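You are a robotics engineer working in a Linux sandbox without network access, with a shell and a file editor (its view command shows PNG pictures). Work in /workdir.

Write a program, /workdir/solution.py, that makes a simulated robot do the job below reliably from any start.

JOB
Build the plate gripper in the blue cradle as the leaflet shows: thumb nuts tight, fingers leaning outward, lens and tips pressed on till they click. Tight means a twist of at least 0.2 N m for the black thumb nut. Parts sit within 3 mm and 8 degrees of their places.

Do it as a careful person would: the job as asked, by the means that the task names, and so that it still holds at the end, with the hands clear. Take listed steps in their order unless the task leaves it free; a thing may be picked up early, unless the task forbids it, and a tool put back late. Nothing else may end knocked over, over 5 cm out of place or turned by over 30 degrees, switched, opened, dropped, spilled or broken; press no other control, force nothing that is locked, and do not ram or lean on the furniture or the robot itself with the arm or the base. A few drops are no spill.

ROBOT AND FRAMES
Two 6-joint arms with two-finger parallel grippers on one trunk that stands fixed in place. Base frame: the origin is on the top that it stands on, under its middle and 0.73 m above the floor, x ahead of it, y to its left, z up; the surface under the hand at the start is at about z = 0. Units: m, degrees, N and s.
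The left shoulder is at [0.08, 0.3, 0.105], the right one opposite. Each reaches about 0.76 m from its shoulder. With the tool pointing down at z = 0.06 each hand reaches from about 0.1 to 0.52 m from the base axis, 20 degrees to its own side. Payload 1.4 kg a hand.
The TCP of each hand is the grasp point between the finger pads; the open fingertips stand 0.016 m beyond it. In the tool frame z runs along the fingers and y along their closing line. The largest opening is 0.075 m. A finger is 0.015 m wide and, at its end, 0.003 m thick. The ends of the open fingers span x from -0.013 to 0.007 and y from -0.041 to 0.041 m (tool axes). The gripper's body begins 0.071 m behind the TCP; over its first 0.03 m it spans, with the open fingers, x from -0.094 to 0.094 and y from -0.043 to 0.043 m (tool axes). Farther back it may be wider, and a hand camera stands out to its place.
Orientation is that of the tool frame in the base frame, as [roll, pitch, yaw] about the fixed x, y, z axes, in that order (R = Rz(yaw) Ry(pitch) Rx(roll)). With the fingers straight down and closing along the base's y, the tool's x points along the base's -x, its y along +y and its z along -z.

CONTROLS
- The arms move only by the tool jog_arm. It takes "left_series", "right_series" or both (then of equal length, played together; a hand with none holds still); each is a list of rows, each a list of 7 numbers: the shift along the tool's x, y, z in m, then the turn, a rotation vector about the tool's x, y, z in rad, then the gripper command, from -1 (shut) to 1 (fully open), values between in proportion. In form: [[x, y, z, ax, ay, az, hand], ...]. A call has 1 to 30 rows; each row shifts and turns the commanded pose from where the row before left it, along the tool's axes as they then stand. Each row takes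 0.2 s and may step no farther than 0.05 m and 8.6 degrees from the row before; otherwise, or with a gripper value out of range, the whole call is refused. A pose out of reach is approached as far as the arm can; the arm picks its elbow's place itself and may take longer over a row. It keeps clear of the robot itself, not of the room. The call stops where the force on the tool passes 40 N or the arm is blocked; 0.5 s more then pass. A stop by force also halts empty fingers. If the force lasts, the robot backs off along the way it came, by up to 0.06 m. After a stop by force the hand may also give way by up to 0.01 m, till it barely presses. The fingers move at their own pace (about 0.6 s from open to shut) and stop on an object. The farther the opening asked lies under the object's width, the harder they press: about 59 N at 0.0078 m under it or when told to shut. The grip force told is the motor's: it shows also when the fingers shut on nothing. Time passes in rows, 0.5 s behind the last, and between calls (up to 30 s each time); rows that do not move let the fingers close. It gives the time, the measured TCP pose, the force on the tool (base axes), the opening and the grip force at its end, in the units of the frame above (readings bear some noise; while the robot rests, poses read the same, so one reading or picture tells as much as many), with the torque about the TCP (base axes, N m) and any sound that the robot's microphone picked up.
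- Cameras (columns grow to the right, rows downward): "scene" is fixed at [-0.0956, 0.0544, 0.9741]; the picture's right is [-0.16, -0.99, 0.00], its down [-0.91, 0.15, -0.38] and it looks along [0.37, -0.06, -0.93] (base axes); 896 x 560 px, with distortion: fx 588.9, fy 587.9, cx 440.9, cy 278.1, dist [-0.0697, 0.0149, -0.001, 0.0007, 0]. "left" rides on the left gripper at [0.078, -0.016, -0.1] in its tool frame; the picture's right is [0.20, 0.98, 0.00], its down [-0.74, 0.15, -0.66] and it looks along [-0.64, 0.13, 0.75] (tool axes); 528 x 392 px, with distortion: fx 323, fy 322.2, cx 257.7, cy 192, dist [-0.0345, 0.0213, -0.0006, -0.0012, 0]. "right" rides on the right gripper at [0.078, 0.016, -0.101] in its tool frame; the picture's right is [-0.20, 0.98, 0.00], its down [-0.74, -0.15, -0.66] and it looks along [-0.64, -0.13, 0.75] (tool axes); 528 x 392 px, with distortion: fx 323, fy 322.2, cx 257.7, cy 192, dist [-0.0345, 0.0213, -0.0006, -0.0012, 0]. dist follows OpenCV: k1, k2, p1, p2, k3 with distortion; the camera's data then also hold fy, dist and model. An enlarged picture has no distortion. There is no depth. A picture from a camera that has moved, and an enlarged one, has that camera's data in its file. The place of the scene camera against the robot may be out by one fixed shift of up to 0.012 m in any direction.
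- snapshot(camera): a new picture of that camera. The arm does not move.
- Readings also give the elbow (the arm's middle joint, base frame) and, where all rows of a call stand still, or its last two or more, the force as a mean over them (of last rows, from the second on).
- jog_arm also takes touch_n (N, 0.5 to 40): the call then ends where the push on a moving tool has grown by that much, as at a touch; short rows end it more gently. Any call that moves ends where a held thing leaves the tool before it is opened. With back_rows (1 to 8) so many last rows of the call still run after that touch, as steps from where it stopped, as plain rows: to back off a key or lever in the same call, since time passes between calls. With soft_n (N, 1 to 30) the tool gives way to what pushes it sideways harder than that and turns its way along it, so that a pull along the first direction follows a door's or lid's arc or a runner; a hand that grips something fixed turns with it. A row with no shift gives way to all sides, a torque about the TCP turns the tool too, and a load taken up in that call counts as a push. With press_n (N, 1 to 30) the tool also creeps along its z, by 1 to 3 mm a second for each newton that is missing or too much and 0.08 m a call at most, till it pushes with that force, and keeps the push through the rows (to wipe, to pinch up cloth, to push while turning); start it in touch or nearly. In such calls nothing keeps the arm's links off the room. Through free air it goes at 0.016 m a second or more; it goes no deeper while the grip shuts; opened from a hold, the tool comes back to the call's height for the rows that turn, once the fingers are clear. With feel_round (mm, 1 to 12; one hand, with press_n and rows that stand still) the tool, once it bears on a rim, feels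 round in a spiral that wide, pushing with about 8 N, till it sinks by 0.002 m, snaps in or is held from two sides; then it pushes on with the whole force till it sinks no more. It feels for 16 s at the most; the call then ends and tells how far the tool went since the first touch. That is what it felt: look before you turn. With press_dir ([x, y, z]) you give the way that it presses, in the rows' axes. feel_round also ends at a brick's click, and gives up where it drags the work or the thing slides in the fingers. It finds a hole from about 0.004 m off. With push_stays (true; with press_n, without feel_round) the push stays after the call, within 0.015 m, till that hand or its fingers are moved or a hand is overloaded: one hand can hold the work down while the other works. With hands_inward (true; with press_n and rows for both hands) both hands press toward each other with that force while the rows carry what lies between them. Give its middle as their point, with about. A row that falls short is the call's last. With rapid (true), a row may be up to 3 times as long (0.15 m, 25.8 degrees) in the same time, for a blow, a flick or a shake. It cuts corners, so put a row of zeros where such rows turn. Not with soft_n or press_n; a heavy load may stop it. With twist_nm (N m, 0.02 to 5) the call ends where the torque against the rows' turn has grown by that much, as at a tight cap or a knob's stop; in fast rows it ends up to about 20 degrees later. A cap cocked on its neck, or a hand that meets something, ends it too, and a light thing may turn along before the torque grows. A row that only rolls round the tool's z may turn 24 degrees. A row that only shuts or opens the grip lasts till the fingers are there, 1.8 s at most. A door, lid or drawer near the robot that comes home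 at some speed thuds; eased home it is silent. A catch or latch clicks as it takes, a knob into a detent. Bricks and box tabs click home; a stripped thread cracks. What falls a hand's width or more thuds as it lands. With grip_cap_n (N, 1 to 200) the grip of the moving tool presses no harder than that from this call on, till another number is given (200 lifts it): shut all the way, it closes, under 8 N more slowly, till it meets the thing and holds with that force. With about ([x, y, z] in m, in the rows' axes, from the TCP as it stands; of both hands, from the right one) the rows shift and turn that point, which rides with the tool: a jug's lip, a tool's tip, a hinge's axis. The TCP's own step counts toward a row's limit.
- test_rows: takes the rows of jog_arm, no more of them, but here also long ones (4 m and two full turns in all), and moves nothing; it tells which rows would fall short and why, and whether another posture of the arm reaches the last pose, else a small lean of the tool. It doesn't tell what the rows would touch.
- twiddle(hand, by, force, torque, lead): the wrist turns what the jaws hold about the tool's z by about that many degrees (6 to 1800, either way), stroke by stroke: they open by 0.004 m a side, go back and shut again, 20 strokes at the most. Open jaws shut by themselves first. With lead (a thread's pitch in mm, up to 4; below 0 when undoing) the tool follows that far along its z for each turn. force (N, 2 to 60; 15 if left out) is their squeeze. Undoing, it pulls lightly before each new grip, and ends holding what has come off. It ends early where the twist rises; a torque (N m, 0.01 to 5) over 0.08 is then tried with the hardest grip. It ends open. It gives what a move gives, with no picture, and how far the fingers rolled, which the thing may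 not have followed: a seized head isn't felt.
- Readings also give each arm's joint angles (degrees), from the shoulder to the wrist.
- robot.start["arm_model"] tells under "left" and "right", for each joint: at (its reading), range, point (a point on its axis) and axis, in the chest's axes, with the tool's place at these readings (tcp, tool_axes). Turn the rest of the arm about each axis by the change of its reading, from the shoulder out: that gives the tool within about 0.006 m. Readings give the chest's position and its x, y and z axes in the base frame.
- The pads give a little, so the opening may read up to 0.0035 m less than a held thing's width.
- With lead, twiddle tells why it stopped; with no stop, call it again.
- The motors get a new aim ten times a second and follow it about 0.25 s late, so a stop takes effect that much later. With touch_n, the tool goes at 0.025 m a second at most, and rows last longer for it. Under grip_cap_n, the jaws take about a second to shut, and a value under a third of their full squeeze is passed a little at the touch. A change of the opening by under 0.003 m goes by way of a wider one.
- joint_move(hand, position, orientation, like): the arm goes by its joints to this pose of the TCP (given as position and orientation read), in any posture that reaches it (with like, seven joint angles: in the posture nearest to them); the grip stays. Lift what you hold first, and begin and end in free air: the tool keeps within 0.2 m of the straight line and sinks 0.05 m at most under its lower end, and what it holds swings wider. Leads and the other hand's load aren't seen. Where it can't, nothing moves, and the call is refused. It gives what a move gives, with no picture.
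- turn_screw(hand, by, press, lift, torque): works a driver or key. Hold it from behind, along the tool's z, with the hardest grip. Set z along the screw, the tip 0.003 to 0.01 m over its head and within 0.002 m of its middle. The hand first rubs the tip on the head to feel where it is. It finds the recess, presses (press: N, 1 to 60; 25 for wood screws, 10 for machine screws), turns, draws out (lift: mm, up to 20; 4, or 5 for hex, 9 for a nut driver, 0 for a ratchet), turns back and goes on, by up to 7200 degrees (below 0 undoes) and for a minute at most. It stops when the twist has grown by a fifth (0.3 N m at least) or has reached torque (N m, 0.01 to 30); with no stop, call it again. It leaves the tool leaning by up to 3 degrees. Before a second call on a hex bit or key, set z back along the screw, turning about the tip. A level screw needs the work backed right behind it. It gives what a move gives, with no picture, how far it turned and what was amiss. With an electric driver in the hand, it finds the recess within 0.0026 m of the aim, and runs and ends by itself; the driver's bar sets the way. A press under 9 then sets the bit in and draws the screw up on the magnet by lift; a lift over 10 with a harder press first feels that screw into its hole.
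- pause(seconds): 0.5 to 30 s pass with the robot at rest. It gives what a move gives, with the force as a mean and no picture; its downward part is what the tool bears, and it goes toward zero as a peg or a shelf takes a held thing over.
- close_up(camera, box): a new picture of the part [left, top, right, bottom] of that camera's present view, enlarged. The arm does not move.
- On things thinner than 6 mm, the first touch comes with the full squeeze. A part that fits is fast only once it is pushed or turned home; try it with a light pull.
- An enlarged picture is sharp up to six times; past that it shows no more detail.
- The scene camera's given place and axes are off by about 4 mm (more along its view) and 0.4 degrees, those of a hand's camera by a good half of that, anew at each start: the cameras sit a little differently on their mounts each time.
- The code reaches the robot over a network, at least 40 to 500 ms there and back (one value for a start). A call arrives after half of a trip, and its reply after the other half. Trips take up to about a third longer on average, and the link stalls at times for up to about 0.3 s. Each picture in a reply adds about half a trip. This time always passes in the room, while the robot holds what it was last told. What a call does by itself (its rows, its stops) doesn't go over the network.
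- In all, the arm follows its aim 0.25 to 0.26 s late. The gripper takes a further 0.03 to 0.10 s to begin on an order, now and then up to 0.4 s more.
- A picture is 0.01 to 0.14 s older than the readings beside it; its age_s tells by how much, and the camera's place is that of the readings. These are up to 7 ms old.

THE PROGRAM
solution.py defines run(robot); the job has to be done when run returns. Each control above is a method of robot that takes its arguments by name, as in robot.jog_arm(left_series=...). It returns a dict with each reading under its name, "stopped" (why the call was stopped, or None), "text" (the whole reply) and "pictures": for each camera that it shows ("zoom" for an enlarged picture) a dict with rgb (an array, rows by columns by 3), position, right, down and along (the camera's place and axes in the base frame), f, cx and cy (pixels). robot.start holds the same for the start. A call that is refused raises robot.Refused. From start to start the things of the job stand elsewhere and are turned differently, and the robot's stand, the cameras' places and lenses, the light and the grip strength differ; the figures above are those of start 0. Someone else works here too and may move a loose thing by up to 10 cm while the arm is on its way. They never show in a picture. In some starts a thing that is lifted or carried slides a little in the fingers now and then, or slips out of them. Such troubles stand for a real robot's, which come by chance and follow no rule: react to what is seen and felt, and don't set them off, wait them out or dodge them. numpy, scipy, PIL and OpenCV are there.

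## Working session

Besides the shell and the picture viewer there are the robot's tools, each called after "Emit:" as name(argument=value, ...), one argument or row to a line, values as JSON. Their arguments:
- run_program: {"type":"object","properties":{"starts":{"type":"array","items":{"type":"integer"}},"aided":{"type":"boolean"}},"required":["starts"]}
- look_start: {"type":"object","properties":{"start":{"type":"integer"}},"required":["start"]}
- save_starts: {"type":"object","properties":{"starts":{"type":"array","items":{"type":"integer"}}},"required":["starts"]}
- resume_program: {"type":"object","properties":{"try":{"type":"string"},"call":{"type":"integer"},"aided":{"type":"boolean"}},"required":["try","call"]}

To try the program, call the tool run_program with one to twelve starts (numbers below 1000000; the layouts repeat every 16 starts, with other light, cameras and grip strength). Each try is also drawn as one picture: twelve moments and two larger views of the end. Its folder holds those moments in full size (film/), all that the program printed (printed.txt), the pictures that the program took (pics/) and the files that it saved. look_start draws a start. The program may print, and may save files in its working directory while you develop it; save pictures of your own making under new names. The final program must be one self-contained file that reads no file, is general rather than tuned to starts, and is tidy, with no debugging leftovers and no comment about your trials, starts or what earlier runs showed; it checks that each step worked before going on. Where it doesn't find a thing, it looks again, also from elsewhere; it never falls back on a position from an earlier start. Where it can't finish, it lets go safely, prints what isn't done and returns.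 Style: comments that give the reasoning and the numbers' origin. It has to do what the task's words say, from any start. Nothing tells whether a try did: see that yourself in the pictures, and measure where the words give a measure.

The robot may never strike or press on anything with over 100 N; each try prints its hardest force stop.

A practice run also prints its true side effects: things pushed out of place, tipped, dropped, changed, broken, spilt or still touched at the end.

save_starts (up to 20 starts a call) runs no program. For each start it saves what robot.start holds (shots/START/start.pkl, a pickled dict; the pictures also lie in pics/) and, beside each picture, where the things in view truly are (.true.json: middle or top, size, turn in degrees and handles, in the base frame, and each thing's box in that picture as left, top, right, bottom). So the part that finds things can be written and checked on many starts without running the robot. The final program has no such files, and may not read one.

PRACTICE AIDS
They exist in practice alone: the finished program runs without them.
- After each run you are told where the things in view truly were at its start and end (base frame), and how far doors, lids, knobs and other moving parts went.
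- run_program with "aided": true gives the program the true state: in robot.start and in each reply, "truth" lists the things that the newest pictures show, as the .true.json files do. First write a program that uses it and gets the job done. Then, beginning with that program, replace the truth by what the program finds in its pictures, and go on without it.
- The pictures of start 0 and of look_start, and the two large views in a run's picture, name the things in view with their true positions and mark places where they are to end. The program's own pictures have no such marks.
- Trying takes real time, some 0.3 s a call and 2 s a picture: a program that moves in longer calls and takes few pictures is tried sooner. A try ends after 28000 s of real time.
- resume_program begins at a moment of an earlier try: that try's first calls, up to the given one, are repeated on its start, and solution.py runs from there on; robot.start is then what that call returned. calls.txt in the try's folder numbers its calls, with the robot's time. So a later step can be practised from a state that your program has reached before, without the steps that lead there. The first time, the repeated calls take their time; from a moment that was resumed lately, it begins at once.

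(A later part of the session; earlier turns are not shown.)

```bash
cd /workdir; cat src/c_vision.py
```

```text
from b_shape import *  # build: skip


# ----------------------------------------------------------------------------
# Seeing: a shape is laid over a picture and moved till its edges lie on the
# picture's edges. Logarithms of the colours make that independent of the light.
# ----------------------------------------------------------------------------

OPPONENT = np.array([[.33, .8, -.45], [.34, -.8, -.45], [.33, 0, .9]], np.float32)


class View:
    """A picture without distortion, the camera's pose and the things that block its sight."""

    def __init__(self, picture, camera, hiders=()):
        self.rgb, self.f = picture["rgb"], picture["f"]
        self.c = np.array([picture["cx"], picture["cy"]], float)
        self.cache = {}
        self.place(camera, hiders)

    def place(self, camera, hiders):
        self.camera, self.hiders = camera, list(hiders)
        self.eye, self.to_camera = camera[:3, 3], inv(camera)

    def px(self, X):
        X = move(self.to_camera, X)
        return X[..., :2] / np.maximum(X[..., 2:], 1e-3) * self.f + self.c

    def ray(self, u):
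        d = (np.asarray(u, float) - self.c) / self.f
        return np.concatenate([d, np.ones_like(d[..., :1])], -1) @ self.camera[:3, :3].T

    def ground(self, u, z=0.0):
        d = self.ray(u)
        return self.eye + d * (z - self.eye[2]) / np.minimum(d[..., 2:], -1e-3)

    def shows(self, X, hiders=()):
        u = self.px(X)
        ok = ((u > 2) & (u < np.array(self.rgb.shape[1::-1]) - 3)).all(1)
        for shape, T in self.hiders + list(hiders):
            i, back = np.flatnonzero(ok), inv(T)
            ok[i] = ~shape.hides(move(back, X[i]), move(back, self.eye))
        return ok

    def mask(self, things, grow=0):
        """The pixels that the (shape, pose) pairs cover."""
        mask = np.zeros(self.rgb.shape[:2], np.uint8)
        for shape, T in things:
            for solid in shape.solids:
                X = move(T, solid)
                ahead = move(self.to_camera, X)[:, 2] > .005
                if ahead.sum() > 2:
                    u = np.round(self.px(X[ahead])).clip(-2e4, 2e4).astype(np.int32)
                    cv2.fillConvexPoly(mask, cv2.convexHull(u), 1)
        change = cv2.dilate if grow > 0 else cv2.erode
        return change(mask, np.ones((2 * abs(grow) + 1,) * 2, np.uint8)) > 0

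    def gradient(self, blur):
        if blur not in self.cache:
            F = cv2.GaussianBlur(np.log(self.rgb.astype(np.float32) + 25) @ OPPONENT, (0, 0), blur)
            k = np.sqrt(blur * blur + .6) * 2.5 / 8  # a sharp step then reads as its height
            self.cache[blur] = [cv2.Sobel(F, cv2.CV_32F, a, 1 - a, scale=k) for a in (1, 0)]
        return self.cache[blur]

    def forget(self):
        """Free the memory of all but the masks."""
        self.cache = {key: value for key, value in self.cache.items() if key in ("colours", "room")}

    def peaks(self, u, n, reach, blur):
        """Offsets and strengths (0 to 1) of the edges along the normals n through the pixels u."""
        k = np.arange(-reach - 1, reach + 2)
        where = (u[:, None] + k[None, :, None] * n[:, None]).astype(np.float32)
        gx, gy = (cv2.remap(g, where, None, cv2.INTER_LINEAR) for g in self.gradient(blur))
        nx, ny = n.astype(np.float32).T[:, :, None, None]
        across, along = ((gx * nx + gy * ny) ** 2).sum(2), ((gx * ny - gy * nx) ** 2).sum(2)
        g = np.sqrt(across)
        left, mid, right = g[:, :-2], g[:, 1:-1], g[:, 2:]
        top = (mid >= left) & (mid > right)
        offset = k[1:-1] + np.where(top, .5 * (left - right) / np.minimum(left - 2 * mid + right, -1e-9), 0)
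        aligned = (across / (across + along + 1e-9))[:, 1:-1] ** 6
        return offset, top * mid * mid / (mid * mid + .06 ** 2) * aligned  # 6 % contrast counts half

    def responses(self, step):
        """Blurred edge strength for eight directions, on a grid of so many pixels."""
        if ("responses", step) not in self.cache:
            gx, gy = self.gradient(1.3)
            xx, xy, yy = (gx * gx).sum(2), (gx * gy).sum(2), (gy * gy).sum(2)
            maps = []
            for a in np.arange(8) * np.pi / 8:
                p = (xx * np.cos(a) ** 2 + xy * np.sin(2 * a) + yy * np.sin(a) ** 2).astype(np.float32)
                p = cv2.dilate(p / (p + .08 ** 2) * (p / (xx + yy + 1e-9)) ** 3, np.ones((3, 3)))
                maps.append(cv2.GaussianBlur(p, (0, 0), .6 * step)[::step, ::step])
            self.cache["responses", step] = np.array(maps)
        return self.cache["responses", step]


class Edges:
    """The edge points of a shape that a view shows, and how they move with the shape."""

    def __init__(self, view, shape, T, hiders=()):
        eye = move(inv(T), view.eye)
        i, outline = shape.visible(eye)
        X = move(T, shape.points(eye, i))
        ok = view.shows(X, hiders)
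        self.seen = shape.share[i[ok]].sum() / max(shape.share[i].sum(), 1e-9)
        self.i, self.outline, self.X = i[ok], outline[ok], X[ok]
        Y = move(view.to_camera, self.X)
        D = shape.D[self.i] @ (view.to_camera @ T)[:3, :3].T
        t = D[:, :2] - Y[:, :2] / Y[:, 2:] * D[:, 2:]
        self.weight = np.minimum(np.linalg.norm(t, axis=1) * shape.share[self.i], 1.3)
        self.u, self.n = view.px(self.X), unit(t)[:, ::-1] * [-1, 1]
        g = np.c_[self.n, -(self.n * Y[:, :2]).sum(1) / Y[:, 2]] * view.f / Y[:, 2:]
        self.g = g @ view.camera[:3, :3].T  # pixels across the edge for each metre of shift

    def jacobian(self, origin):
        return np.c_[self.g, np.cross(self.X - origin, self.g)]


def loose(xy, z, tilt, yaw):
    """Information matrix of a pose that is known within so many mm and degrees."""
    return np.diag(1 / np.array([xy * MM, xy * MM, z * MM, tilt * DEG, tilt * DEG, yaw * DEG]) ** 2)


def fit(views, body, T, prior, widths=(5, 3, 2, 1.3, .9), hiders=(), anchor=None):
    """Pose, score (share of edges found, 0 to 1) and information matrix of the best fit.

    The body is a shape, or a list of shapes with their poses in it. Each edge
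    point is drawn to the picture's edges within a width that shrinks from round
    to round; the prior holds the pose near the anchor.
    """
    anchor = T if anchor is None else anchor
    members = body if isinstance(body, list) else [(body, np.eye(4))]
    for width in widths:
        origin, sets, placed = T[:3, 3], [], [(shape, T @ offset) for shape, offset in members]
        for view, member in itertools.product(views, placed):
            e = Edges(view, *member, list(hiders) + [m for m in placed if m is not member])
            if len(e.i):
                found = view.peaks(e.u, e.n, int(2.5 * width + 2), .7 if width < 2.5 else 1.3)
                sets.append((e.jacobian(origin), e.weight, *found))
        if sum(len(s[0]) for s in sets) < 8:
            return T, 0.0, np.zeros((6, 6))
        J, weight, offset, strength = map(np.concatenate, zip(*sets))
        away, x = gap(anchor, T), np.zeros(6)
        for _ in range(6):
            pull = strength * np.exp(-.5 * ((offset - (J @ x)[:, None]) / width) ** 2)
            total = pull.sum(1)
            w = total / (total + .15) * weight * .25 / width ** 2  # neighbours err alike: four count as one
            H = (J.T * w) @ J
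            x = np.linalg.solve(H + prior, J.T @ (w * (pull * offset).sum(1) / (total + 1e-9)) - prior @ away)
        T = nudge(T, origin, x)
    hit = (strength * np.exp(-.5 * (offset - (J @ x)[:, None]) ** 2)).max(1)
    return T, hit @ weight / weight.sum(), H


def slide(view, shape, T, reach, hiders=(), step=3):
    """Best shift of a shape across the picture within reach pixels: the shift and its score."""
    e = Edges(view, shape, T, hiders)
    if len(e.i) < 8:
        return np.zeros(2), 0.0
    maps, r = view.responses(step), int(reach // step) + 1
    padded = view.cache.get(("padded", step, r))
    if padded is None:
        padded = view.cache["padded", step, r] = np.pad(maps, ((0, 0), (r, r + 1), (r, r + 1)))
    windows = np.lib.stride_tricks.sliding_window_view(padded, (2 * r + 1,) * 2, (1, 2))
    direction = np.round(np.arctan2(e.n[:, 1], e.n[:, 0]) / np.pi * 8).astype(int) % 8
    x, y = np.round(e.u / step).astype(int).T
    weight = (e.weight * (1 + e.outline)).astype(np.float32)
    score = np.tensordot(weight / weight.sum(), windows[direction, y, x], 1)
    y, x = np.unravel_index(score.argmax(), score.shape)
    return step * np.array([x - r, y - r]), float(score.max())


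def slid(view, shape, T, shift):
    """The pose moved level by that shift in the picture."""
    centre = move(T, shape.centre)
    return shifted(T, view.ground(view.px(centre) + shift, centre[2]) - centre)


def span(view, shape, T):
    """The shape's size in the picture, in pixels."""
    return 2 * shape.radius * view.f / np.linalg.norm(move(T, shape.centre) - view.eye)


def search(view, shape, poses, reach, prior, hiders=(), keep=3):
    """The best fit that starts from any of the poses, shifted by up to reach metres."""
    size = span(view, shape, poses[0])
    step = int(np.clip(min(size, size * .045 / shape.radius) / 36, 2, 7))
    pixels = size * reach / (2 * shape.radius)
    trials = [(*slide(view, shape, T, pixels, hiders, step), T) for T in poses]
    trials.sort(key=lambda trial: -trial[1])
    widths = [w for w in (8, 5, 3, 2, 1.3, .9) if w < 1.7 * step]
    fits = [fit([view], shape, slid(view, shape, T, shift), prior, widths, hiders) for shift, _, T in trials[:keep]]
    return max(fits, key=lambda f: f[1])
```

```bash
cd /workdir; cat src/d_parts.py src/e_arm.py
```

```text
from c_vision import *  # build: skip


# ----------------------------------------------------------------------------
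# The things of the job, measured in close-ups (mm; origin in the middle of the
# underside, x along the long side). Undersides are drawn 0.4 mm high, since
# their rounded edge shows there.
# ----------------------------------------------------------------------------

FOOT = .4
BOTH = (1, -1)

CRADLE = Shape(
    [box(0, 200, 70, FOOT, 8, 5, rho=.6), box(0, 60, 44, 8, 22, 1.5, rho=.5), slot(0, 44.8, 28.8, 8.5, 22, 1.4)]
    + [box(67 * s, 25.9, 39.8, 8, 42.1, rho=.6) for s in BOTH] + [peg(60 * s, 5.9, 42.1, 49.2, 1.1) for s in BOTH]
    + [peg(91 * s, 8.6, 8, 9.5, y=25 * t) for s in BOTH for t in BOTH], 2.5)

SHAPES = {
    "motor": Shape(
        [box(0, 44, 28, z0, z1, rho=.8) for z0, z1 in ((FOOT, 6.1), (6.1, 27.3), (27.3, 34))]
        + [peg(0, 15.9, 34, 39.4, 1.2), box(0, 9, 5, 39.4, 50.2, chamfer=1.05)], 1.2),
    "housing": Shape(
        [box(0, 180, 52, FOOT, 24.4, 4, rho=.6), slot(0, 132, 43.8, 17, 24.4), slot(0, 132, 35.6, 7.9, 17),
         bore(0, 16.9, FOOT, 7.9, 1)] + [peg(78 * s, 5.6, 24.4, 40.2, 1) for s in BOTH]
        + [bore(60 * s, 6.9, FOOT, 7.9, 1) for s in BOTH], 2.5),
    "disc": Shape(
        [peg(0, 32, FOOT, 8, rho=.4), slot(0, 9.7, 5.7, FOOT, 8, .8)]
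        + [peg(11.5 * s, 5, 8, 15.2, 1) for s in BOTH], .8),
    "slider": Shape(
        [box(0, 42, 42.6, FOOT, 7, 2, rho=.5), slot(-12, 6, 24, FOOT, 7, .95),
         box(9, 14, 16, 7, 22, chamfer=.8), box(9, 8, 12, 22, 34, chamfer=1.2)], 1),
    "cover": Shape(
        [box(0, 180, 52, FOOT, 6, 4, rho=.6), peg(0, 22, 6, 19.8), peg(0, 14, 19.8, 27.1, 1)]
        + [slot(29 * s, 24.9, 17.4, FOOT, 6, 1) for s in BOTH] + [bore(78 * s, 6.7, FOOT, 6, 1) for s in BOTH], 2),
    "nut": Shape([peg(0, 14.5, FOOT, 4), peg(0, 25, 4.2, 16, rho=.3), bore(0, 6.8, FOOT, 16, .8)], .8),
    "lens": Shape([lathe([(22, FOOT), (22, 11.2), (21, 13), (18.4, 14.7), (13, 16.3), (5, 17)])], .8),
    "finger": Shape(
        [box(0, 24, 24, FOOT, 13, 2, rho=.4), box(0, 24, 24, 13, 17, 2, rho=.7),
         ([rect(0, 0, 15.7, 13.9, 17), rect(11.33, 0, 17.34, 13.9, 40.6), rect(14, 0, 12, 13.9, 52.6)], 1, .8),
         peg(14, 7.9, 52.6, 63.9, 1.2)], 1),
    "tip": Shape([peg(0, 17, FOOT, 12.5), lathe([(17, 12.5), (17, 15), (12, 17.6)])], .8),
}

# One jaw in the tool frame: z, then the span along x, then inner and outer face beyond half the opening.
JAW = [(-68, -94, 7, 3.6, 31), (-54.8, -66, 7, 3, 25), (-14.1, -29.9, 6.8, 1.1, 7.8), (12.7, -6, 6.7, -.15, 3)]


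@functools.lru_cache(64)
def jaws(width, rails=False):
    """The gripper at an opening; the rails are what else of it the hand's camera sees."""
    lofts = [([rect((x0 + x1) / 2, s * (width / MM + y0 + y1) / 2, x1 - x0, y1 - y0, z)
               for z, x0, x1, y0, y1 in JAW[0 if rails else 1:]], 1, 0) for s in BOTH]
    return Shape(lofts + [box(-42, 104, 150, -100, -61)] * rails, 50 if rails else 1)
from d_parts import *  # build: skip


class Trouble(Exception):
    """A step did not work; the text says what was seen or felt."""


# ----------------------------------------------------------------------------
# One arm. Its readings are off by a fixed angle in each joint, by some play and
# by some sag, all of which calibrate() finds. Its joints stay behind their
# command by their friction, so each command is set ahead by a lag that is
# learnt on the way.
# ----------------------------------------------------------------------------

STIFFNESS = np.array([80, 80, 80, 10, 10, 10.])  # N m / rad: torque read against lag, pressing on the table
SCATTER = np.array([.22, .15, .2, .12, .12, .12]) * DEG  # of where a joint stops: its friction varies along its way
FULL_OPENING = .075
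ROW_SHIFT, ROW_TURN = .04, 7.5 * DEG  # safely under the limits of a row
PICTURE = np.array([528, 392])
SHIFT_ONLY = np.diag([1., 1, 1, 0, 0, 0])


class Arm:
    # Rows: joint offsets, play, sag for each metre of lever, twist of the camera's mount, shift of the base.
    PRIOR = np.outer([0, 1, 0, 0, 0], np.array([.17, .05, .05, .08, .15, .1]) * DEG)
    SPREAD = np.array([np.array([1.5, 1, 1, 4, 1.5, 1.5]) * DEG, np.full(6, .06 * DEG),
                       np.array([.01, 1, 1, 2, 2, .01]) * DEG, [.5 * MM] * 3 + [.25 * DEG] * 3, np.full(6, .03)])

    def __init__(self, robot, hand):
        self.robot, self.hand, self.told_base, self.reply = robot, hand, BASES[hand], robot.start
        self.side = 1 if hand == "left" else -1
        self.lens = robot.start["pictures"][hand]
        self.told_mount = inv(read_pose(robot.start, hand)) @ camera_pose(self.lens)
        self.mount, self.errors = self.told_mount, self.PRIOR.copy()
        self.command = self.home = self.read = inverse(self.told_base, read_pose(robot.start, hand))
        self.aim, self.synced, self.clicked = FULL_OPENING, False, False
        # How far each joint stays behind its command, going up and going down: on average, and where it last stopped.
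        self.lags = np.outer(BOTH, [.45, .8, .9, .65, .7, .55]) * DEG
        self.last_way, self.last_lag = np.zeros(6), np.zeros(6)
        self.weight, self.burden = 0.0, np.zeros(3)  # of what it holds, and where that lies in the tool frame

    # -- where it is ---------------------------------------------------------

    @property
    def base(self):
        return self.told_base + self.errors[4, :3]

    @property
    def width(self):
        return self.reply[self.hand + "_grip_width"]

    @property
    def force(self):
        return np.array(self.reply.get(self.hand + "_mean force", self.reply[self.hand + "_wrist_force"]))

    def levers(self, q):
        """How far the hand sinks for each radian of each joint."""
        T, points, axes = chain(self.base, q)
        middle = points[..., 5:, :] + .06 * T[..., None, :3, 2]
        return -np.cross(axes, middle - points)[..., 2]

    def terms(self, read, command):
        """What the first three rows of the errors are multiplied with."""
        return np.array([np.ones(6), -np.tanh((command - read) / (.3 * DEG)), self.levers(read)])

    def true(self, read, command):
        return read + (self.errors[:3] * self.terms(read, command)).sum(0)

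    def as_read(self, q):
        return q - self.errors[0] - self.errors[2] * self.levers(q)

    @property
    def q(self):
        return self.true(self.read, self.command)

    @property
    def tool(self):
        return forward(self.base, self.q)

    @property
    def camera_in_tool(self):
        return nudge(self.mount, np.zeros(3), self.errors[3])

    def solve(self, T, margin=3 * DEG):
        """Joint angles for tool poses; NaN where a joint would come within the margin of its end."""
        q = inverse(self.base, T)
        read = q - self.errors[0]
        ok = ((read > LIMITS[:, 0] + margin) & (read < LIMITS[:, 1] - margin)).all(-1)
        ok &= q[..., 1] > -35 * DEG  # farther back, the elbow leaves the room that the cameras have seen
        return np.where(ok[..., None], q, np.nan)

    # -- moving --------------------------------------------------------------

    def take(self, reply, swung=True):
        """Note a reply. Unless it was swung, the first joint's motor only wanders in its play, and the arm stays."""
        before, self.reply, self.read = self.read, reply, inverse(self.told_base, read_pose(reply, self.hand))
        if not swung and abs(self.read[0] - before[0]) < .3 * DEG:
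            self.read[0] = before[0]
        self.clicked |= any(word in str(reply.get("heard")) for word in ("snap", "click"))

    def sync(self):
        """Rows only add to the commanded pose; a move by the joints sets it to a known one."""
        T = forward(self.told_base, self.read)
        angles = Rotation.from_matrix(T[:3, :3]).as_euler("xyz", degrees=True)
        self.command, self.synced = self.read, True
        try:
            self.take(self.robot.joint_move(hand=self.hand, position=T[:3, 3].tolist(), orientation=angles.tolist()))
        except self.robot.Refused:
            self.synced = False

    def send(self, commands, **options):
        """Play joint commands as rows. Returns why the call was cut short, if it was."""
        path = [self.command]
        for q in np.reshape(commands, (-1, 6)).clip(LIMITS[:, 0] + .4 * DEG, LIMITS[:, 1] - .4 * DEG):
            d = gap(forward(self.base, path[-1]), forward(self.base, q))
            size = max(np.linalg.norm(d[:3]) / ROW_SHIFT, np.linalg.norm(d[3:]) / ROW_TURN,
                       np.abs(q - path[-1]).max() / (1.2 * ROW_TURN))
            path += list(np.linspace(path[-1], q, int(size) + 2)[1:])
        T = forward(self.base, path)
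        grip = float(np.clip(2 * self.aim / FULL_OPENING - 1, -1, 1))
        rows = [np.r_[d[:3, 3], rotvec(d[:3, :3])].round(8).tolist() + [grip] for d in inv(T[:-1]) @ T[1:]]
        for i in range(0, len(rows), 30):
            reply = self.robot.jog_arm(**{self.hand + "_series": rows[i:i + 30]}, **options)
            self.take(reply, np.ptp(path, axis=0)[0] > .05 * DEG or abs(self.width - reply[self.hand + "_grip_width"]) > MM)
            self.command = path[min(i + 30, len(rows))]
            hook.moved(self, path[i:i + 31])  # build: skip
            if self.reply["stopped"] or any("out of reach" in key for key in self.reply):
                self.command, self.synced = self.read, False
                return self.reply["stopped"] or "the arm fell short"
        return None

    def pushing(self, q, force, point):
        """How far the commands must lead the joints for a force (base axes) at a point of the tool."""
        return force @ jacobian(self.base, q, move(forward(self.base, q), point))[:3] / STIFFNESS

    def holding(self, q):
        """The command that would hold a posture if there were no friction."""
        return self.as_read(q) + self.pushing(q, self.weight * EZ, self.burden)

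    def lag(self, way):
        """The lag for joints that go up (1) or down (-1); for those at rest (0), the middle of their friction."""
        return self.lags.mean(0) + way * (self.lags[0] - self.lags[1]) / 2

    def play(self, commands, way, rest, **options):
        """Send commands. With a rest, wait for the slow wrist, then ease off so that no joint creeps on."""
        before = self.q
        stopped = self.send(commands + (commands[-1:] * 2 + [rest] if rest is not None else commands[-1:]), **options)
        if stopped:
            raise Trouble(stopped)
        if rest is None:
            self.last_way = np.zeros(6)
            return
        lag, moved = commands[-1] - self.holding(self.q), np.abs(self.q - before) > .12 * DEG
        most = way * self.lag(way) + 1.3 * DEG  # beyond that, something other than friction holds the joint
        self.last_lag = np.where(way != 0, way * np.minimum(way * lag + ~moved * .1 * DEG, most), self.last_lag)
        self.last_way = np.where(way != 0, way, self.last_way)
        self.lags += .2 * (lag - self.lags) * (np.array(BOTH)[:, None] == way) * (moved & (way * lag < most))

    def follow(self, path, forces=None, point=np.zeros(3), ease=True, **options):
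        """Go through true joint angles, one a row, pushing with the forces (base axes) at a point of the tool."""
        last, way, commands = self.q, np.zeros(6), []
        for i, q in enumerate(path):
            moved = np.abs(q - last) > .1 * DEG
            way, last = np.where(moved, np.sign(q - last), way), np.where(moved, q, last)
            commands.append(self.holding(q) + self.lag(way) + (0 if forces is None else self.pushing(q, forces[i], point)))
        self.play(commands, way, self.holding(path[-1]) + self.lag(0) if ease else None, **options)

    def shove(self, step):
        """Turn some joints by small angles; the others keep their command and stay put."""
        way, goal = np.sign(step), self.holding(self.q + step)
        lag = np.where(way == self.last_way, self.last_lag, self.lag(way))
        self.play([np.where(way, goal + lag, self.command)], way, np.where(way, goal + self.lag(0), self.command))

    def line(self, T, step=8 * MM):
        """Postures on the straight way to a pose, one a row."""
        start = self.tool
        d = gap(start, T)
        rows = int(max(np.linalg.norm(d[:3]) / step, np.linalg.norm(d[3:]) / (4 * DEG))) + 1
        Q = self.solve(np.array([blend(start, T, (i + 1) / rows) for i in range(rows)]), .5 * DEG)
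        if np.isnan(Q).any():
            raise Trouble("the %s hand cannot reach that far" % self.hand)
        return list(Q)

    def miss(self, T, point, tolerance):
        """The way to the pose T at a point of the tool, and the joints' effect, both in units of the tolerance.

        The tolerance is level and in height (mm), and of tilt and yaw (degrees). All but the height count as
        they will be when the shoulder has put the height right.
        """
        tool, scale = self.tool, np.array(tolerance)[[0, 0, 1, 2, 2, 3]] * np.repeat([MM, DEG], 3)
        way = np.r_[move(T, point) - move(tool, point), gap(tool, T)[3:]]
        J, rest = jacobian(self.base, self.q, move(tool, point)), np.eye(6)
        rest[:, 2] -= J[:, 1] / J[2, 1] - np.eye(6)[2]
        return rest @ way / scale, rest @ J / scale[:, None]

    def within(self, T, point, tolerance):
        way = self.miss(T, point, tolerance)[0]
        return max(np.hypot(*way[:2]), abs(way[2]), np.hypot(*way[3:5]), abs(way[5])) < 1

    def settle(self, T, point, tolerance, tries=12):
        """Bring the tool to the pose T. Every joint that moves adds its scatter, so few are moved."""
        if np.linalg.norm(gap(self.tool, T)[:3]) > 7 * MM:
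            self.follow(self.line(T, 5 * MM))
        for _ in range(tries):
            if self.within(T, point, tolerance):
                return True
            way, J = self.miss(T, point, tolerance)
            if max(abs(way[2]), np.hypot(*way[3:5]), abs(way[5])) > 1:  # these first; the wrist trims the rest later
                way[:2], J[:2] = way[:2] / 3, J[:2] / 3
            options = []
            for chosen in itertools.product((0, 1), repeat=6):
                A = J * chosen
                step = np.linalg.solve(A.T @ A + np.eye(6) / (2 * DEG) ** 2, A.T @ way)
                options.append((np.sum((way - A @ step) ** 2) + np.sum((A * SCATTER) ** 2), step))
            step = min(options, key=lambda option: option[0])[1]
            log("    trim", way, step / DEG)  # build: skip
            if not step.any():
                break
            self.shove(step)
        return self.within(T, point, tolerance)

    def grip(self, aim, **options):
        self.aim = aim
        return self.send([self.command], **options)

    def release(self, aim):
        """Open, and stop pushing and carrying, so that the hand stays where it is."""
        self.aim, self.weight = aim, 0.0
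        self.send([self.holding(self.q) + self.lag(0)] * 2)

    # -- looking -------------------------------------------------------------

    def look(self, points=None, least=88):
        """The hand camera's view, enlarged round the points if there are any."""
        box = np.r_[0, 0, PICTURE]
        if points is not None:
            X = move(inv(self.tool @ self.camera_in_tool), points)
            u = X[:, :2] / np.maximum(X[:, 2:], .01) * self.lens["f"] + [self.lens["cx"], self.lens["cy"]]
            u = u.clip(0, PICTURE)
            size = PICTURE * np.clip(((np.ptp(u, axis=0) + 24) / PICTURE).max(), least / PICTURE[0], 1)
            corner = ((u.min(0) + u.max(0) - size) / 2).clip(0, PICTURE - size)
            box = np.r_[corner, corner + size]
        picture = self.robot.close_up(camera=self.hand, box=[int(round(b)) for b in box])["pictures"]["zoom"]
        return HandView(self, picture)


class HandView(View):
    """A hand camera's view, with the readings that it was taken at."""

    def __init__(self, arm, picture):
        super().__init__(picture, np.eye(4))
        self.arm, self.command, self.jaws = arm, arm.command, jaws(round(arm.width, 4), rails=True)
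        self.read = np.r_[arm.read[0], inverse(arm.told_base, camera_pose(picture) @ inv(arm.told_mount))[1:]]
        self.renew()

    def renew(self):
        self.tool = forward(self.arm.base, self.arm.true(self.read, self.command))
        self.place(self.tool @ self.arm.camera_in_tool, [(self.jaws, self.tool)])
        return self


class Sighting:
    """The cradle's pose as a hand camera saw it."""

    def __init__(self, view, T, information):
        self.arm, self.read, self.terms = view.arm, view.read, view.arm.terms(view.read, view.command)
        self.seen = view.to_camera @ T
        J = jacobian(self.arm.base, view.read, T[:3, 3])
        noise = np.linalg.inv(information + loose(50, 50, 20, 20)) + np.linalg.inv(loose(.15, .2, .1, .05))
        self.weight = np.linalg.inv(noise + J @ J.T * (.05 * DEG) ** 2)


def calibrate(arms, sightings, cradle):
    """Fit the arms' errors and the cradle's pose: it is fixed, and flat on the table."""
    n = Arm.PRIOR.size
    prior = np.r_[np.ones(3), np.tile(Arm.SPREAD.ravel(), len(arms)) ** -2]
    for turn in range(5):
        H = np.diag(prior)
        g = prior * np.concatenate([np.zeros(3)] + [(arm.errors - Arm.PRIOR).ravel() for arm in arms])
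        for i, arm in enumerate(arms):  # at the start the fingertips lie within some 3 mm of their reading
            q, J = arm.true(arm.home, arm.home), np.zeros((3, len(prior)))
            p = forward(arm.base, q)[:3, 3]
            columns = [jacobian(arm.base, q, p) * t for t in arm.terms(arm.home, arm.home)]
            J[:, 3 + n * i:3 + n * (i + 1)] = np.hstack(columns + [0 * SHIFT_ONLY, SHIFT_ONLY])[:3]
            H += J.T @ J / .003 ** 2
            g += J.T @ (p - forward(arm.told_base, arm.home)[:3, 3]) / .003 ** 2
        for s in sightings:
            q = s.read + (s.arm.errors[:3] * s.terms).sum(0)
            tool = forward(s.arm.base, q)
            T = tool @ s.arm.camera_in_tool @ s.seen
            Jq, R = jacobian(s.arm.base, q, T[:3, 3]), tool[:3, :3]
            Jm = np.block([[R, np.cross(R.T, T[:3, 3] - tool[:3, 3]).T], [0 * R, R]])
            J, first = np.zeros((6, len(prior))), 3 + n * arms.index(s.arm)
            J[[0, 1, 5], [0, 1, 2]] = -1
            J[:, first:first + n] = np.hstack([Jq * t for t in s.terms] + [Jm, SHIFT_ONLY])
            r = gap(cradle, T)
            W = s.weight / (1 + (turn > 1) * r @ s.weight @ r / 20)  # a bad fit counts for little
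            H += J.T @ W @ J
            g += J.T @ W @ r
        x = -np.linalg.solve(H, g)
        cradle = flat(*(cradle[:2, 3] + x[:2]), yaw_of(cradle) + x[2])
        for arm, dx in zip(arms, x[3:].reshape(len(arms), *Arm.PRIOR.shape)):
            arm.errors = arm.errors + dx
    return cradle
```

```bash
cd /workdir; cat src/f_table.py src/g_kinds.py src/h_room.py
```

```text
from e_arm import *  # build: skip


# ----------------------------------------------------------------------------
# Colours and the table. Colours are ratios of red to green and of green to
# blue, taken against the brown table, which cancels each camera's cast.
# ----------------------------------------------------------------------------

TABLE_TINT = np.array([.18, .22])
HUES = {"red": (-30, 22), "orange": (38, 67), "gold": (67, 100), "green": (125, 180), "blue": (-160, -110)}


def colours(view):
    """Masks of the view's pixels by colour; 'plain' is all that has no hue and is not bare table."""
    if "colours" not in view.cache:
        L = np.log(cv2.GaussianBlur(view.rgb, (0, 0), .9).astype(np.float32) + 10)
        tint, light = L[..., :2] - L[..., 1:], L.mean(2)
        free = ~view.mask(view.hiders, 4)
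        pixels = np.dstack(np.meshgrid(*map(np.arange, view.rgb.shape[1::-1])))
        near = np.linalg.norm(view.ground(pixels) - view.eye, axis=2) < .42
        brown = free & (np.linalg.norm(tint - TABLE_TINT, axis=2) < .17) & (tint.sum(2) > .15)
        sample = brown & near if (brown & near).sum() > 9000 else brown if brown.sum() > 9000 else free | True
        reddest = sample & (tint.sum(2) >= np.median(tint.sum(2)[sample]))  # the walls are paler
        a, b = np.moveaxis(tint - (np.median(tint[reddest], 0) if brown.sum() > 9000 else TABLE_TINT), 2, 0)
        light -= np.median(light[reddest])
        vivid, hue = np.hypot(a, b) > np.where(a + b < 0, .5, .3), np.arctan2(b, a) / DEG
        masks = {name: free & vivid & (hue > low) & (hue <= high) for name, (low, high) in HUES.items()}
        gx, gy = view.gradient(.7)
        edgy = (gx * gx + gy * gy).sum(2) > .06 ** 2
        masks["black"] = free & ~vivid & (light < -.65)
        masks["table"] = free & ~vivid & ~edgy & (a + b > -.15) & (light > -.65) & (light < .4)
        masks["pale"] = free & ~vivid & (a + b < -.15) & (light > -.1)
        masks["plain"] = free & ~masks["table"] & ~(cv2.dilate(vivid.astype(np.uint8), np.ones((7, 7))) > 0)
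        masks["free"] = free
        view.cache["colours"] = masks
        view.forget()
    return view.cache["colours"]


CELL = .005
GRID = np.dstack(np.meshgrid(np.arange(-.3, 1, CELL), np.arange(-.9, .8, CELL), [0.0], indexing="ij"))
BOARD_WIDTH, STAND_DEPTH, BOARD_LEAN = .42, .193, pose(spin(1, 30 * DEG))  # the leaflet is an A3 sheet on a stand
BOARD = Shape([box(.5, 1, 420, 4, 300)], 5)  # its white face


def ground_map(views, colour):
    """How many of the views show that colour where each cell of the table's plane lies."""
    count = np.zeros(GRID.shape[:2], np.float32)
    for view in views:
        mask = colours(view)[colour].astype(np.uint8)
        if colour == "table":  # only the large piece in the foreground, not a like patch of wall behind an edge
            n, label, stats, _ = cv2.connectedComponentsWithStats(cv2.erode(mask, np.ones((3, 3))), connectivity=4)
            mask = (label > 0) & (stats[:, 4] > 150)[label]
        seen = cv2.remap(mask.astype(np.uint8), view.px(GRID).astype(np.float32), None, cv2.INTER_NEAREST)
        count += seen * (np.linalg.norm(GRID - view.eye, axis=2) < .85)
    return count


def find_leaflet(views, table, pale):
    """Pose of the middle of the leaflet's lower edge (x leads into it), and how well it matched.

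    Its stand leaves a gap of its own size in the bare table: pale at the front, with table before and beside it.
    """
    bare, paper = (table > pale / 2).astype(np.float32), (pale > table).astype(np.float32)
    x, y = np.meshgrid(*[np.arange(-54, 55) * CELL] * 2, indexing="ij")

    def mean(cells, area):
        return cv2.filter2D(cells, -1, (area / area.sum()).astype(np.float32), borderType=cv2.BORDER_CONSTANT)

    best = (-1, None)
    for yaw in np.arange(-80, 81, 2) * DEG:
        u, v = x * np.cos(yaw) + y * np.sin(yaw), np.abs(y * np.cos(yaw) - x * np.sin(yaw)) - BOARD_WIDTH / 2
        front, beside = (v < 0) & (u < 0) & (u > -.02), (v > 0) & (v < .03) & (u > 0) & (u < .06)
        score = (mean(bare, front) + mean(bare, beside) + mean(paper - bare, (v < 0) & (u > 0) & (u < .02))) / 3
        score -= mean(bare, (v < 0) & (u > 0) & (u < .12))
        i = np.unravel_index(score.argmax(), score.shape)
        best = max(best, (score[i], flat(*GRID[i][:2], yaw)), key=lambda b: b[0])
    T = fit(views, BOARD, best[1] @ BOARD_LEAN, loose(8, .5, .3, 2), (8, 5, 3, 2, 1.5))[0] @ inv(BOARD_LEAN)
    return level(T), best[0]
from f_table import *  # build: skip


# ----------------------------------------------------------------------------
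# What the leaflet says about each kind of part, and how to hold it
# ----------------------------------------------------------------------------

DOWN = np.diag([-1.0, 1.0, -1.0])
TIP_Z = 14.5 * MM  # the fingertips meet the table with the TCP this high
ALONG, ACROSS, ANY = (0, 180), (90, 270), tuple(range(0, 360, 15))
TILTS = (-12, 0, 8, 16, 24, 32, 40, 48)
WEIGHTS = {"motor": 1.6, "housing": 3.5, "cover": 1.4}  # N, by the wrist's reading; the rest weigh too little to matter
# The root of the area that a part covers in a picture, in mm at its distance: least and most.
PATCHES = {"motor": (25, 90), "housing": (35, 220), "disc": (12, 45), "slider": (14, 70), "cover": (35, 220),
           "nut": (12, 40), "lens": (9, 35), "finger": (12, 75), "tip": (8, 30)}


class Grasp:
    """A pose of the tool in a part's frame. Grasps of one family differ only by the part's symmetry."""

    def __init__(self, G, width, cost, family, fits):
        self.G, self.width, self.cost, self.family, self.fits = G, width, cost, family, fits


class Kind:
    """grips: (x of the middle, height of the fingertips, width, headings, cost, fit for mounting), in mm.

    A heading is the direction from the hand's camera to the fingers; they close
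    across it and may tilt about their closing line. seats: (x, z, yaw) in the
    frame of the part below. entry and clear: how far over its seat the part's
    close fit begins, and where it is clear of all that is below; rest: where
    a thread or a catch stops it.
    """

    def __init__(self, name, title, colour, period, grips, below, seats, entry, clear=0, rest=0):
        self.name, self.title, self.colour, self.shape = name, title, colour, SHAPES[name]
        self.period, self.below, self.entry, self.clear = period, below, entry * MM, max(entry, clear) * MM
        self.seats = [flat(x * MM, 0, yaw * DEG, z * MM) for x, z, yaw in seats]
        self.blocks = blocks_of(HOUSING_BLOCKS if name == "housing" else self.shape.lofts)
        self.rest, self.weight, self.patch = rest * MM, WEIGHTS.get(name, 0.0), PATCHES[name]
        self.height = self.shape.corners[:, 2].max()
        self.ends = np.outer(BOTH, EX) * self.shape.corners[:, 0].max() * (.8 if period else 0)
        self.swing = min(MM / max(self.ends[0, 0], 1e-9), 5 * DEG)  # the yaw that moves its ends by 1 mm
        self.grasps = []
        for i, (x, z, width, headings, cost, fits) in enumerate(grips):
            for heading, tilt in itertools.product(headings, TILTS):
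                s, c = np.sin(tilt * DEG), np.cos(tilt * DEG)
                R = spin(2, heading * DEG) @ spin(1, -tilt * DEG) @ DOWN
                pad = np.array([(5 * s - 1) * MM, 0, TIP_Z - 4 * MM])  # on the part's axis
                low = 4 * MM * c + max((6.7 * MM - pad[0]) * s, (-6 * MM - pad[0]) * s)  # down to the lowest corner
                G = pose(R, np.array([x * MM, 0, z * MM + low]) - R @ pad)
                family = (i, tilt, heading % period if period else 0)
                self.grasps.append(Grasp(G, width * MM, cost + ((tilt - 6) / 22) ** 2, family, fits))

    def twin(self, T, like):
        """Of the poses that the part's symmetry makes alike, the one nearest to like."""
        turn = yaw_of(inv(T) @ like)
        period = self.period * DEG
        return T @ flat(0, 0, np.round(turn / period) * period if period else turn)


def blocks_of(lofts):
    """A box or an upright cylinder round each solid loft: middle, half sizes and corner radius."""
    blocks = []
    for sections, sign, _ in lofts:
        points = np.concatenate(sections) * MM
        half = np.ptp(points, axis=0) / 2
        if sign > 0:
            blocks.append([*(points.min(0) + half), *half, half[0] if len(sections[0]) in (16, 32) else 0])
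    return np.array(blocks)


HOUSING_BLOCKS = (
    [box(0, 180, 52, 0, 8)] + [box(0, 132, 8.2, 8, 17, y=21.9 * s) for s in BOTH]
    + [box(0, 132, 4.1, 17, 24.4, y=24 * s) for s in BOTH] + [box(78 * s, 24, 52, 8, 24.4) for s in BOTH]
    + [peg(78 * s, 5.6, 24.4, 40.2) for s in BOTH])

KINDS = {kind.name: kind for kind in (  # in the leaflet's order
    Kind("motor", "drive motor", "plain", 180,
         [(0, 19, 28, ALONG, 0, True), (0, 19, 44, ACROSS, .2, True)], "cradle", [(0, 8, 0)], 14),
    Kind("housing", "housing", "plain", 180,
         [(x, 8, 52, ALONG, abs(x) / 20, x == 0) for x in (0, 30, -30)], "cradle", [(0, 42, 0)], 7.2, 16.2),
    Kind("disc", "crank disc", "gold", 180, [(0, 1.8, 32, ANY, 0, True)], "motor", [(0, 42, 0)], 8.2),
    Kind("slider", "jaw slider", "red", 360,
         [(9, 9.5, 16, ALONG, 0, True), (9, 9.5, 14, ACROSS, .1, True)],
         "housing", [(23.5, 17, 0), (-23.5, 17, 180)], 7.4),
    Kind("cover", "cover", "plain", 180, [(0, 8.5, 22, ANY, 0, True)], "housing", [(0, 24.4, 0)], 15.8, 26.6),
    Kind("nut", "thumb nut", "black", 0, [(0, 5, 25, ANY, 0, True)], "housing", [(78, 30.4, 0), (-78, 30.4, 0)], 9.8, rest=6.6),
    Kind("lens", "lamp lens", "green", 0, [(0, 2.5, 22, ANY, 0, True)], "cover", [(0, 20, 0)], 7.2, rest=3.5),
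    Kind("finger", "finger", "plain", 360,
         [(0, 5, 24, ALONG, 0, True), (7, 25, 13.9, ALONG, .8, True), (14, 54.5, 7.9, ANY, 2, False)],
         "slider", [(9, 22, 0)], 12),
    Kind("tip", "finger tip", "orange", 0, [(0, 2.5, 17, ANY, 0, True)], "finger", [(14, 52.6, 0)], 11.3, rest=4),
)}
CRADLE_BLOCKS = blocks_of(CRADLE.lofts[:7])
NEEDED = {"motor": 1, "housing": 1, "disc": 1, "slider": 2, "cover": 1, "nut": 2, "lens": 1, "finger": 2, "tip": 2}
from g_kinds import *  # build: skip


# ----------------------------------------------------------------------------
# What stands where, and ways for the arms between it all
# ----------------------------------------------------------------------------

class Part:
    def __init__(self, kind, T, score=1.0):
        self.kind, self.T, self.score = kind, T, score
        self.seat = None  # once it is mounted

    @property
    def solid(self):
        return self.kind.shape, self.T


class Seat:
    """A place for a part on the part below, or on the cradle."""

    def __init__(self, below, offset):
        self.below, self.offset = below, offset


# The jaw's foot is a long beam that the hand's camera does not see; the room it takes is read off side views.
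JAW_ROOM = [(-68, -97, 7, 3, 31), (-50, -97, 7, 3, 27), (-41, -64, 7, 2.4, 20)] + JAW[2:]


@functools.lru_cache(64)
def hand_points(width):
    """Points on both faces of the jaws, as x, y, z and radius in the tool frame."""
    z, x0, x1, y0, y1 = np.array(JAW_ROOM).T
    points = []
    for level in (TIP_Z / MM, 10, 5, 0, -6, -14, -23, -32, -41, -50, -60):
        low, high, inner, outer = (np.interp(level, z, v) for v in (x0, x1, y0, y1))
        for x in np.linspace(low, high, int((high - low) / (5 if level > -15 else 11)) + 2):
            points += [(x, s * (width / MM / 2 + y), level, 0) for s in BOTH for y in (inner, outer)]
    return np.array(points) * MM


# Balls round the gripper's body (tool frame, mm), and round the robot's camera pole (base frame, m).
BODY = np.array([(x, y, -86, 21) for x in (-78, -44, -8) for y in (-28, 0, 28)]
                + [(-44, 0, -120, 38), (-44, 0, -150, 38), (20, 0, -110, 12), (50, 0, -108, 12)]) * MM
POLE = np.array([(.02, 0, .02, .065), (.02, 0, .075, .05)]
                + [(.02 - .3 * t, 0, .075 + t, .04) for t in np.arange(.04, .5, .04)])
BASE_PLATE = np.array([.042, .105])  # half the size of the plate under each arm


def arm_balls(arm, Q):
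    """Balls round the gripper's body, the camera and the links (the last seven) for each posture."""
    T, P, axes = chain(arm.base, Q)
    local = np.r_[BODY, [[.081, arm.mount[1, 3], -.103, .02]]]
    links = [P[:, 4] - .035 * axes[:, 4], P[:, 3]] + [P[:, 3] + t * (P[:, 2] - P[:, 3]) for t in (.25, .5, .75, 1)]
    links += [P[:, 2] + t * (P[:, 1] - P[:, 2]) for t in (.25, .5, .75, 1)] + [P[:, 0] + .04 * EZ]
    radii = np.r_[local[:, 3], .048, .042, .04, .04, .045, .05, .045, .04, .04, .045, .045]
    return np.concatenate([move(T, local[:, :3]), np.stack(links, 1)], 1), radii, len(local)


def block_distance(points, block, T):
    p = np.abs(move(inv(T).astype(np.float32), points) - block[:3].astype(np.float32))
    x, y, z = p[..., 0] - (block[3] - block[6]), p[..., 1] - (block[4] - block[6]), p[..., 2] - block[5]
    side = np.hypot(np.maximum(x, 0), np.maximum(y, 0)) + np.minimum(np.maximum(x, y), 0) - block[6]
    return np.hypot(np.maximum(side, 0), np.maximum(z, 0)) + np.minimum(np.maximum(side, z), 0)


PARKED = 35


def stance(arm, azimuth):
    """The drawn-in posture for looking over the table; the azimuth counts outward, in degrees."""
    return np.array([arm.side * azimuth, -15, 108, 84, 0, 0]) * DEG + arm.errors[0]


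class Room:
    def __init__(self, arms):
        self.arms, self.parts = arms, []
        self.cradle = self.leaflet = None
        self.outline = None  # the table's edges as rows (nx, ny, d); walls stand behind some of them
        self.floor = 0.0  # raised while the parts' places are not known

    def solids(self, skip=()):
        return [(CRADLE, self.cradle)] + [p.solid for p in self.parts if p not in skip]

    def mounted(self):
        return [p for p in self.parts if p.seat]

    def pose_of(self, seat):
        return (seat.below.T if seat.below else self.cradle) @ seat.offset

    def clearance(self, arm, Q, width, held=None, skip=(), also=(), floor=None, now=False):
        """The least distance, for each posture, of arm and held part from all else.

        held: (kind, pose in the tool); also: further (blocks, pose) pairs to keep clear of. The other
        arm is taken as it stands now, or else as parked.
        """
        Q = np.reshape(Q, (-1, 6))
        result, ok = np.full(len(Q), -1.0), ~np.isnan(Q).any(1)
        if not ok.any():
            return result
        balls, radii, n = arm_balls(arm, Q[ok])
        local = hand_points(round(width, 3))[:, :3]
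        if held:
            local = np.r_[local, move(held[1], held[0].shape.P[::max(1, len(held[0].shape.P) // 200)])]
        fine = move(forward(arm.base, Q[ok]), local).astype(np.float32)
        X = np.concatenate([fine, balls[:, :-5].astype(np.float32)], 1)
        r = np.r_[np.zeros(len(local)), radii[:-5]].astype(np.float32)
        least = (X[..., 2] - r).min(1) - (self.floor if floor is None else floor)
        things = [(CRADLE_BLOCKS, self.cradle)] + [(p.kind.blocks, p.T) for p in self.parts if p not in skip]
        low, high = (X - r[:, None]).min(1) - .03, (X + r[:, None]).max(1) + .03
        for blocks, T in things + list(also):
            for block, middle in zip(blocks, move(T, blocks[:, :3])):
                size = np.abs(T[:3, :3]) @ block[3:6]
                i = np.flatnonzero(((middle + size > low) & (middle - size < high)).all(1))
                if len(i):
                    least[i] = np.minimum(least[i], (block_distance(X[i], block, T) - r).min(1))
        # The leaflet, the walls and the robot itself are known less well, and get extra room.
        X, r = np.concatenate([fine[:, ::3], balls[:, :-5]], 1), np.r_[np.zeros(len(local[::3])), radii[:-5]]
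        board = np.array([.1, 0, .11, .1, BOARD_WIDTH / 2, .2, 0])
        least = np.minimum(least, (block_distance(X, board, self.leaflet @ BOARD_LEAN) - r).min(1) - .006)
        inside = -(X[..., :2] @ self.outline[:, :2].T + self.outline[:, 2]).max(-1) - r
        home = .2 - np.linalg.norm(X[..., :2] - arm.base[:2], axis=-1) - r
        least = np.minimum(least, np.maximum(inside, home).min(1))
        other = next(a for a in self.arms if a is not arm)
        q = other.q if now else stance(other, PARKED)
        centres, sizes, _ = arm_balls(other, q[None])
        fingers = move(forward(other.base, q), [-.03, 0, -.035])
        others = np.r_[POLE, np.c_[centres[0], sizes + .015], [[*fingers, .075]]]
        for ball in others:
            least = np.minimum(least, (np.linalg.norm(X - ball[:3], axis=-1) - r).min(1) - ball[3])
        own = len(r) - len(radii[:-5]) + n  # the hand against its own upper arm and base
        for k in range(-5, 0):
            apart = np.linalg.norm(X[:, :own] - balls[:, k, None], axis=-1) - r[:own] - radii[k]
            least = np.minimum(least, apart.min(1))
        result[ok] = least
        return result

    def reach(self, arm, T):
        """Joint angles for each pose, the tool leant away from the shoulder as little as it must be."""
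        T = np.reshape(T, (-1, 4, 4))
        d = T[:, :3, 3] - arm.base
        H = spin(2, np.arctan2(d[:, 1], d[:, 0]))[:, None]
        R = H @ spin(1, -np.arange(0, 50, 2) * DEG) @ np.swapaxes(H, -1, -2) @ T[:, None, :3, :3]
        Q = arm.solve(pose(R, T[:, None, :3, 3]), 2.5 * DEG)
        return Q[np.arange(len(Q)), np.isnan(Q).any(-1).argmin(1)]

    def rise(self, arm, q, height):
        """Postures from q straight up, drawing in a little where the arm is stretched."""
        T = forward(arm.base, q)
        steps = np.linspace(0, height, int(height / .012) + 2)[1:, None]
        for inward in (0, .4, .8):
            Q = self.reach(arm, shifted(T, steps * (EZ + inward * unit((arm.base - T[:3, 3]) * [1, 1, 0]))))
            if not np.isnan(Q).any():
                return [q] + list(Q) * bool(height)
        return None

    def route(self, arm, goal, width, held=None, skip=()):
        """A way to the goal: up, across by the joints, and down; as low as leaves 15 mm of room."""
        start, best = arm.q, (-1, None)
        z0, z1 = forward(arm.base, np.array([start, goal]))[:, 2, 3]
        ends = self.clearance(arm, [start, goal], width, held, skip, now=True)
        vias = [[], [.5], [0, 1]]
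        for via, level in itertools.product(vias, (None, 0, .02, .045, .07, .1, .135, .17)):
            if level is None:
                up, down = [start], [goal]
            else:
                top = max(z0, z1, level + min(z0, z1)) + .2 * level
                up, down = self.rise(arm, start, top - z0), self.rise(arm, goal, top - z1)
            if up is None or down is None:
                continue
            stops = [up[-1]]
            for t in via:
                q = up[-1] + t * (down[-1] - up[-1])
                stops.append(np.r_[q[0], np.array([-12, 92, 78, 0]) * DEG, q[5]])
            across = [q for a, b in zip(stops, stops[1:] + down[-1:]) for q in between(arm, a, b, bool(held))]
            path = up[1:] + up[-1:] * (len(up) > 1) + across + down[::-1] * (len(down) > 1)
            # Near its ends the way need only be as free as they are; the need grows with the distance from them.
            p = forward(arm.base, np.array([start] + path))[:, :3, 3]
            swung = np.abs(np.diff([start] + path, axis=0)).max(1) * .05
            gone = np.cumsum(np.maximum(np.linalg.norm(np.diff(p, axis=0)[:, :2], axis=1), swung))
            need = np.minimum(.015, np.minimum(min(ends[0], .003) - .001 + .3 * gone,
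                                               min(ends[1], .003) - .001 + .3 * (gone[-1] - gone)))
            spare = (self.clearance(arm, path, width, held, skip, now=True) - need).min()
            if spare >= 0:
                return path
            best = max(best, (spare, path), key=lambda b: b[0])
        if best[0] < -.009:
            raise Trouble("no free way for the %s arm" % arm.hand)
        return best[1]

    def viewpoints(self, arm, target, distances, width, held=None):
        """Free postures whose camera has the target in the open part of its picture, beyond the fingers."""
        d = target - arm.base
        grid = np.array(list(itertools.product(range(-105, 106, 15), range(0, 46, 9), (-18, 0, 18), distances)))
        roll, lean, swing = grid[:, :3].T * DEG
        R = spin(2, np.arctan2(d[1], d[0])) @ spin(1, -lean) @ spin(0, swing) @ spin(2, roll) @ DOWN
        seen = arm.mount[:3, 3] + grid[:, 3:] * unit(np.array([-.38, .08 * arm.side, .92]))
        Q = arm.solve(pose(R, target - (R @ seen[..., None])[..., 0]), 5 * DEG)
        Q = Q[~np.isnan(Q).any(1)]
        return Q[self.clearance(arm, Q, width, held) > .02]


def between(arm, a, b, gently=False):
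    """Postures from a to b by the joints, one a row, starting and ending slowly."""
    p = forward(arm.base, np.linspace(a, b, 9))[:, :3, 3]
    length = np.linalg.norm(np.diff(p, axis=0), axis=1).max() * 8
    turn = np.linalg.norm(rotvec(forward(arm.base, a)[:3, :3].T @ forward(arm.base, b)[:3, :3]))
    rows = max(length / (.024 if gently else .032), max(turn, np.abs(b - a).max()) / (6.3 * DEG))
    speed = np.minimum(np.minimum(np.arange(1, rows + 3), np.arange(1, rows + 3)[::-1]) / 2.5, 1)
    return list(a + np.cumsum(speed)[:, None] / speed.sum() * (b - a))
```

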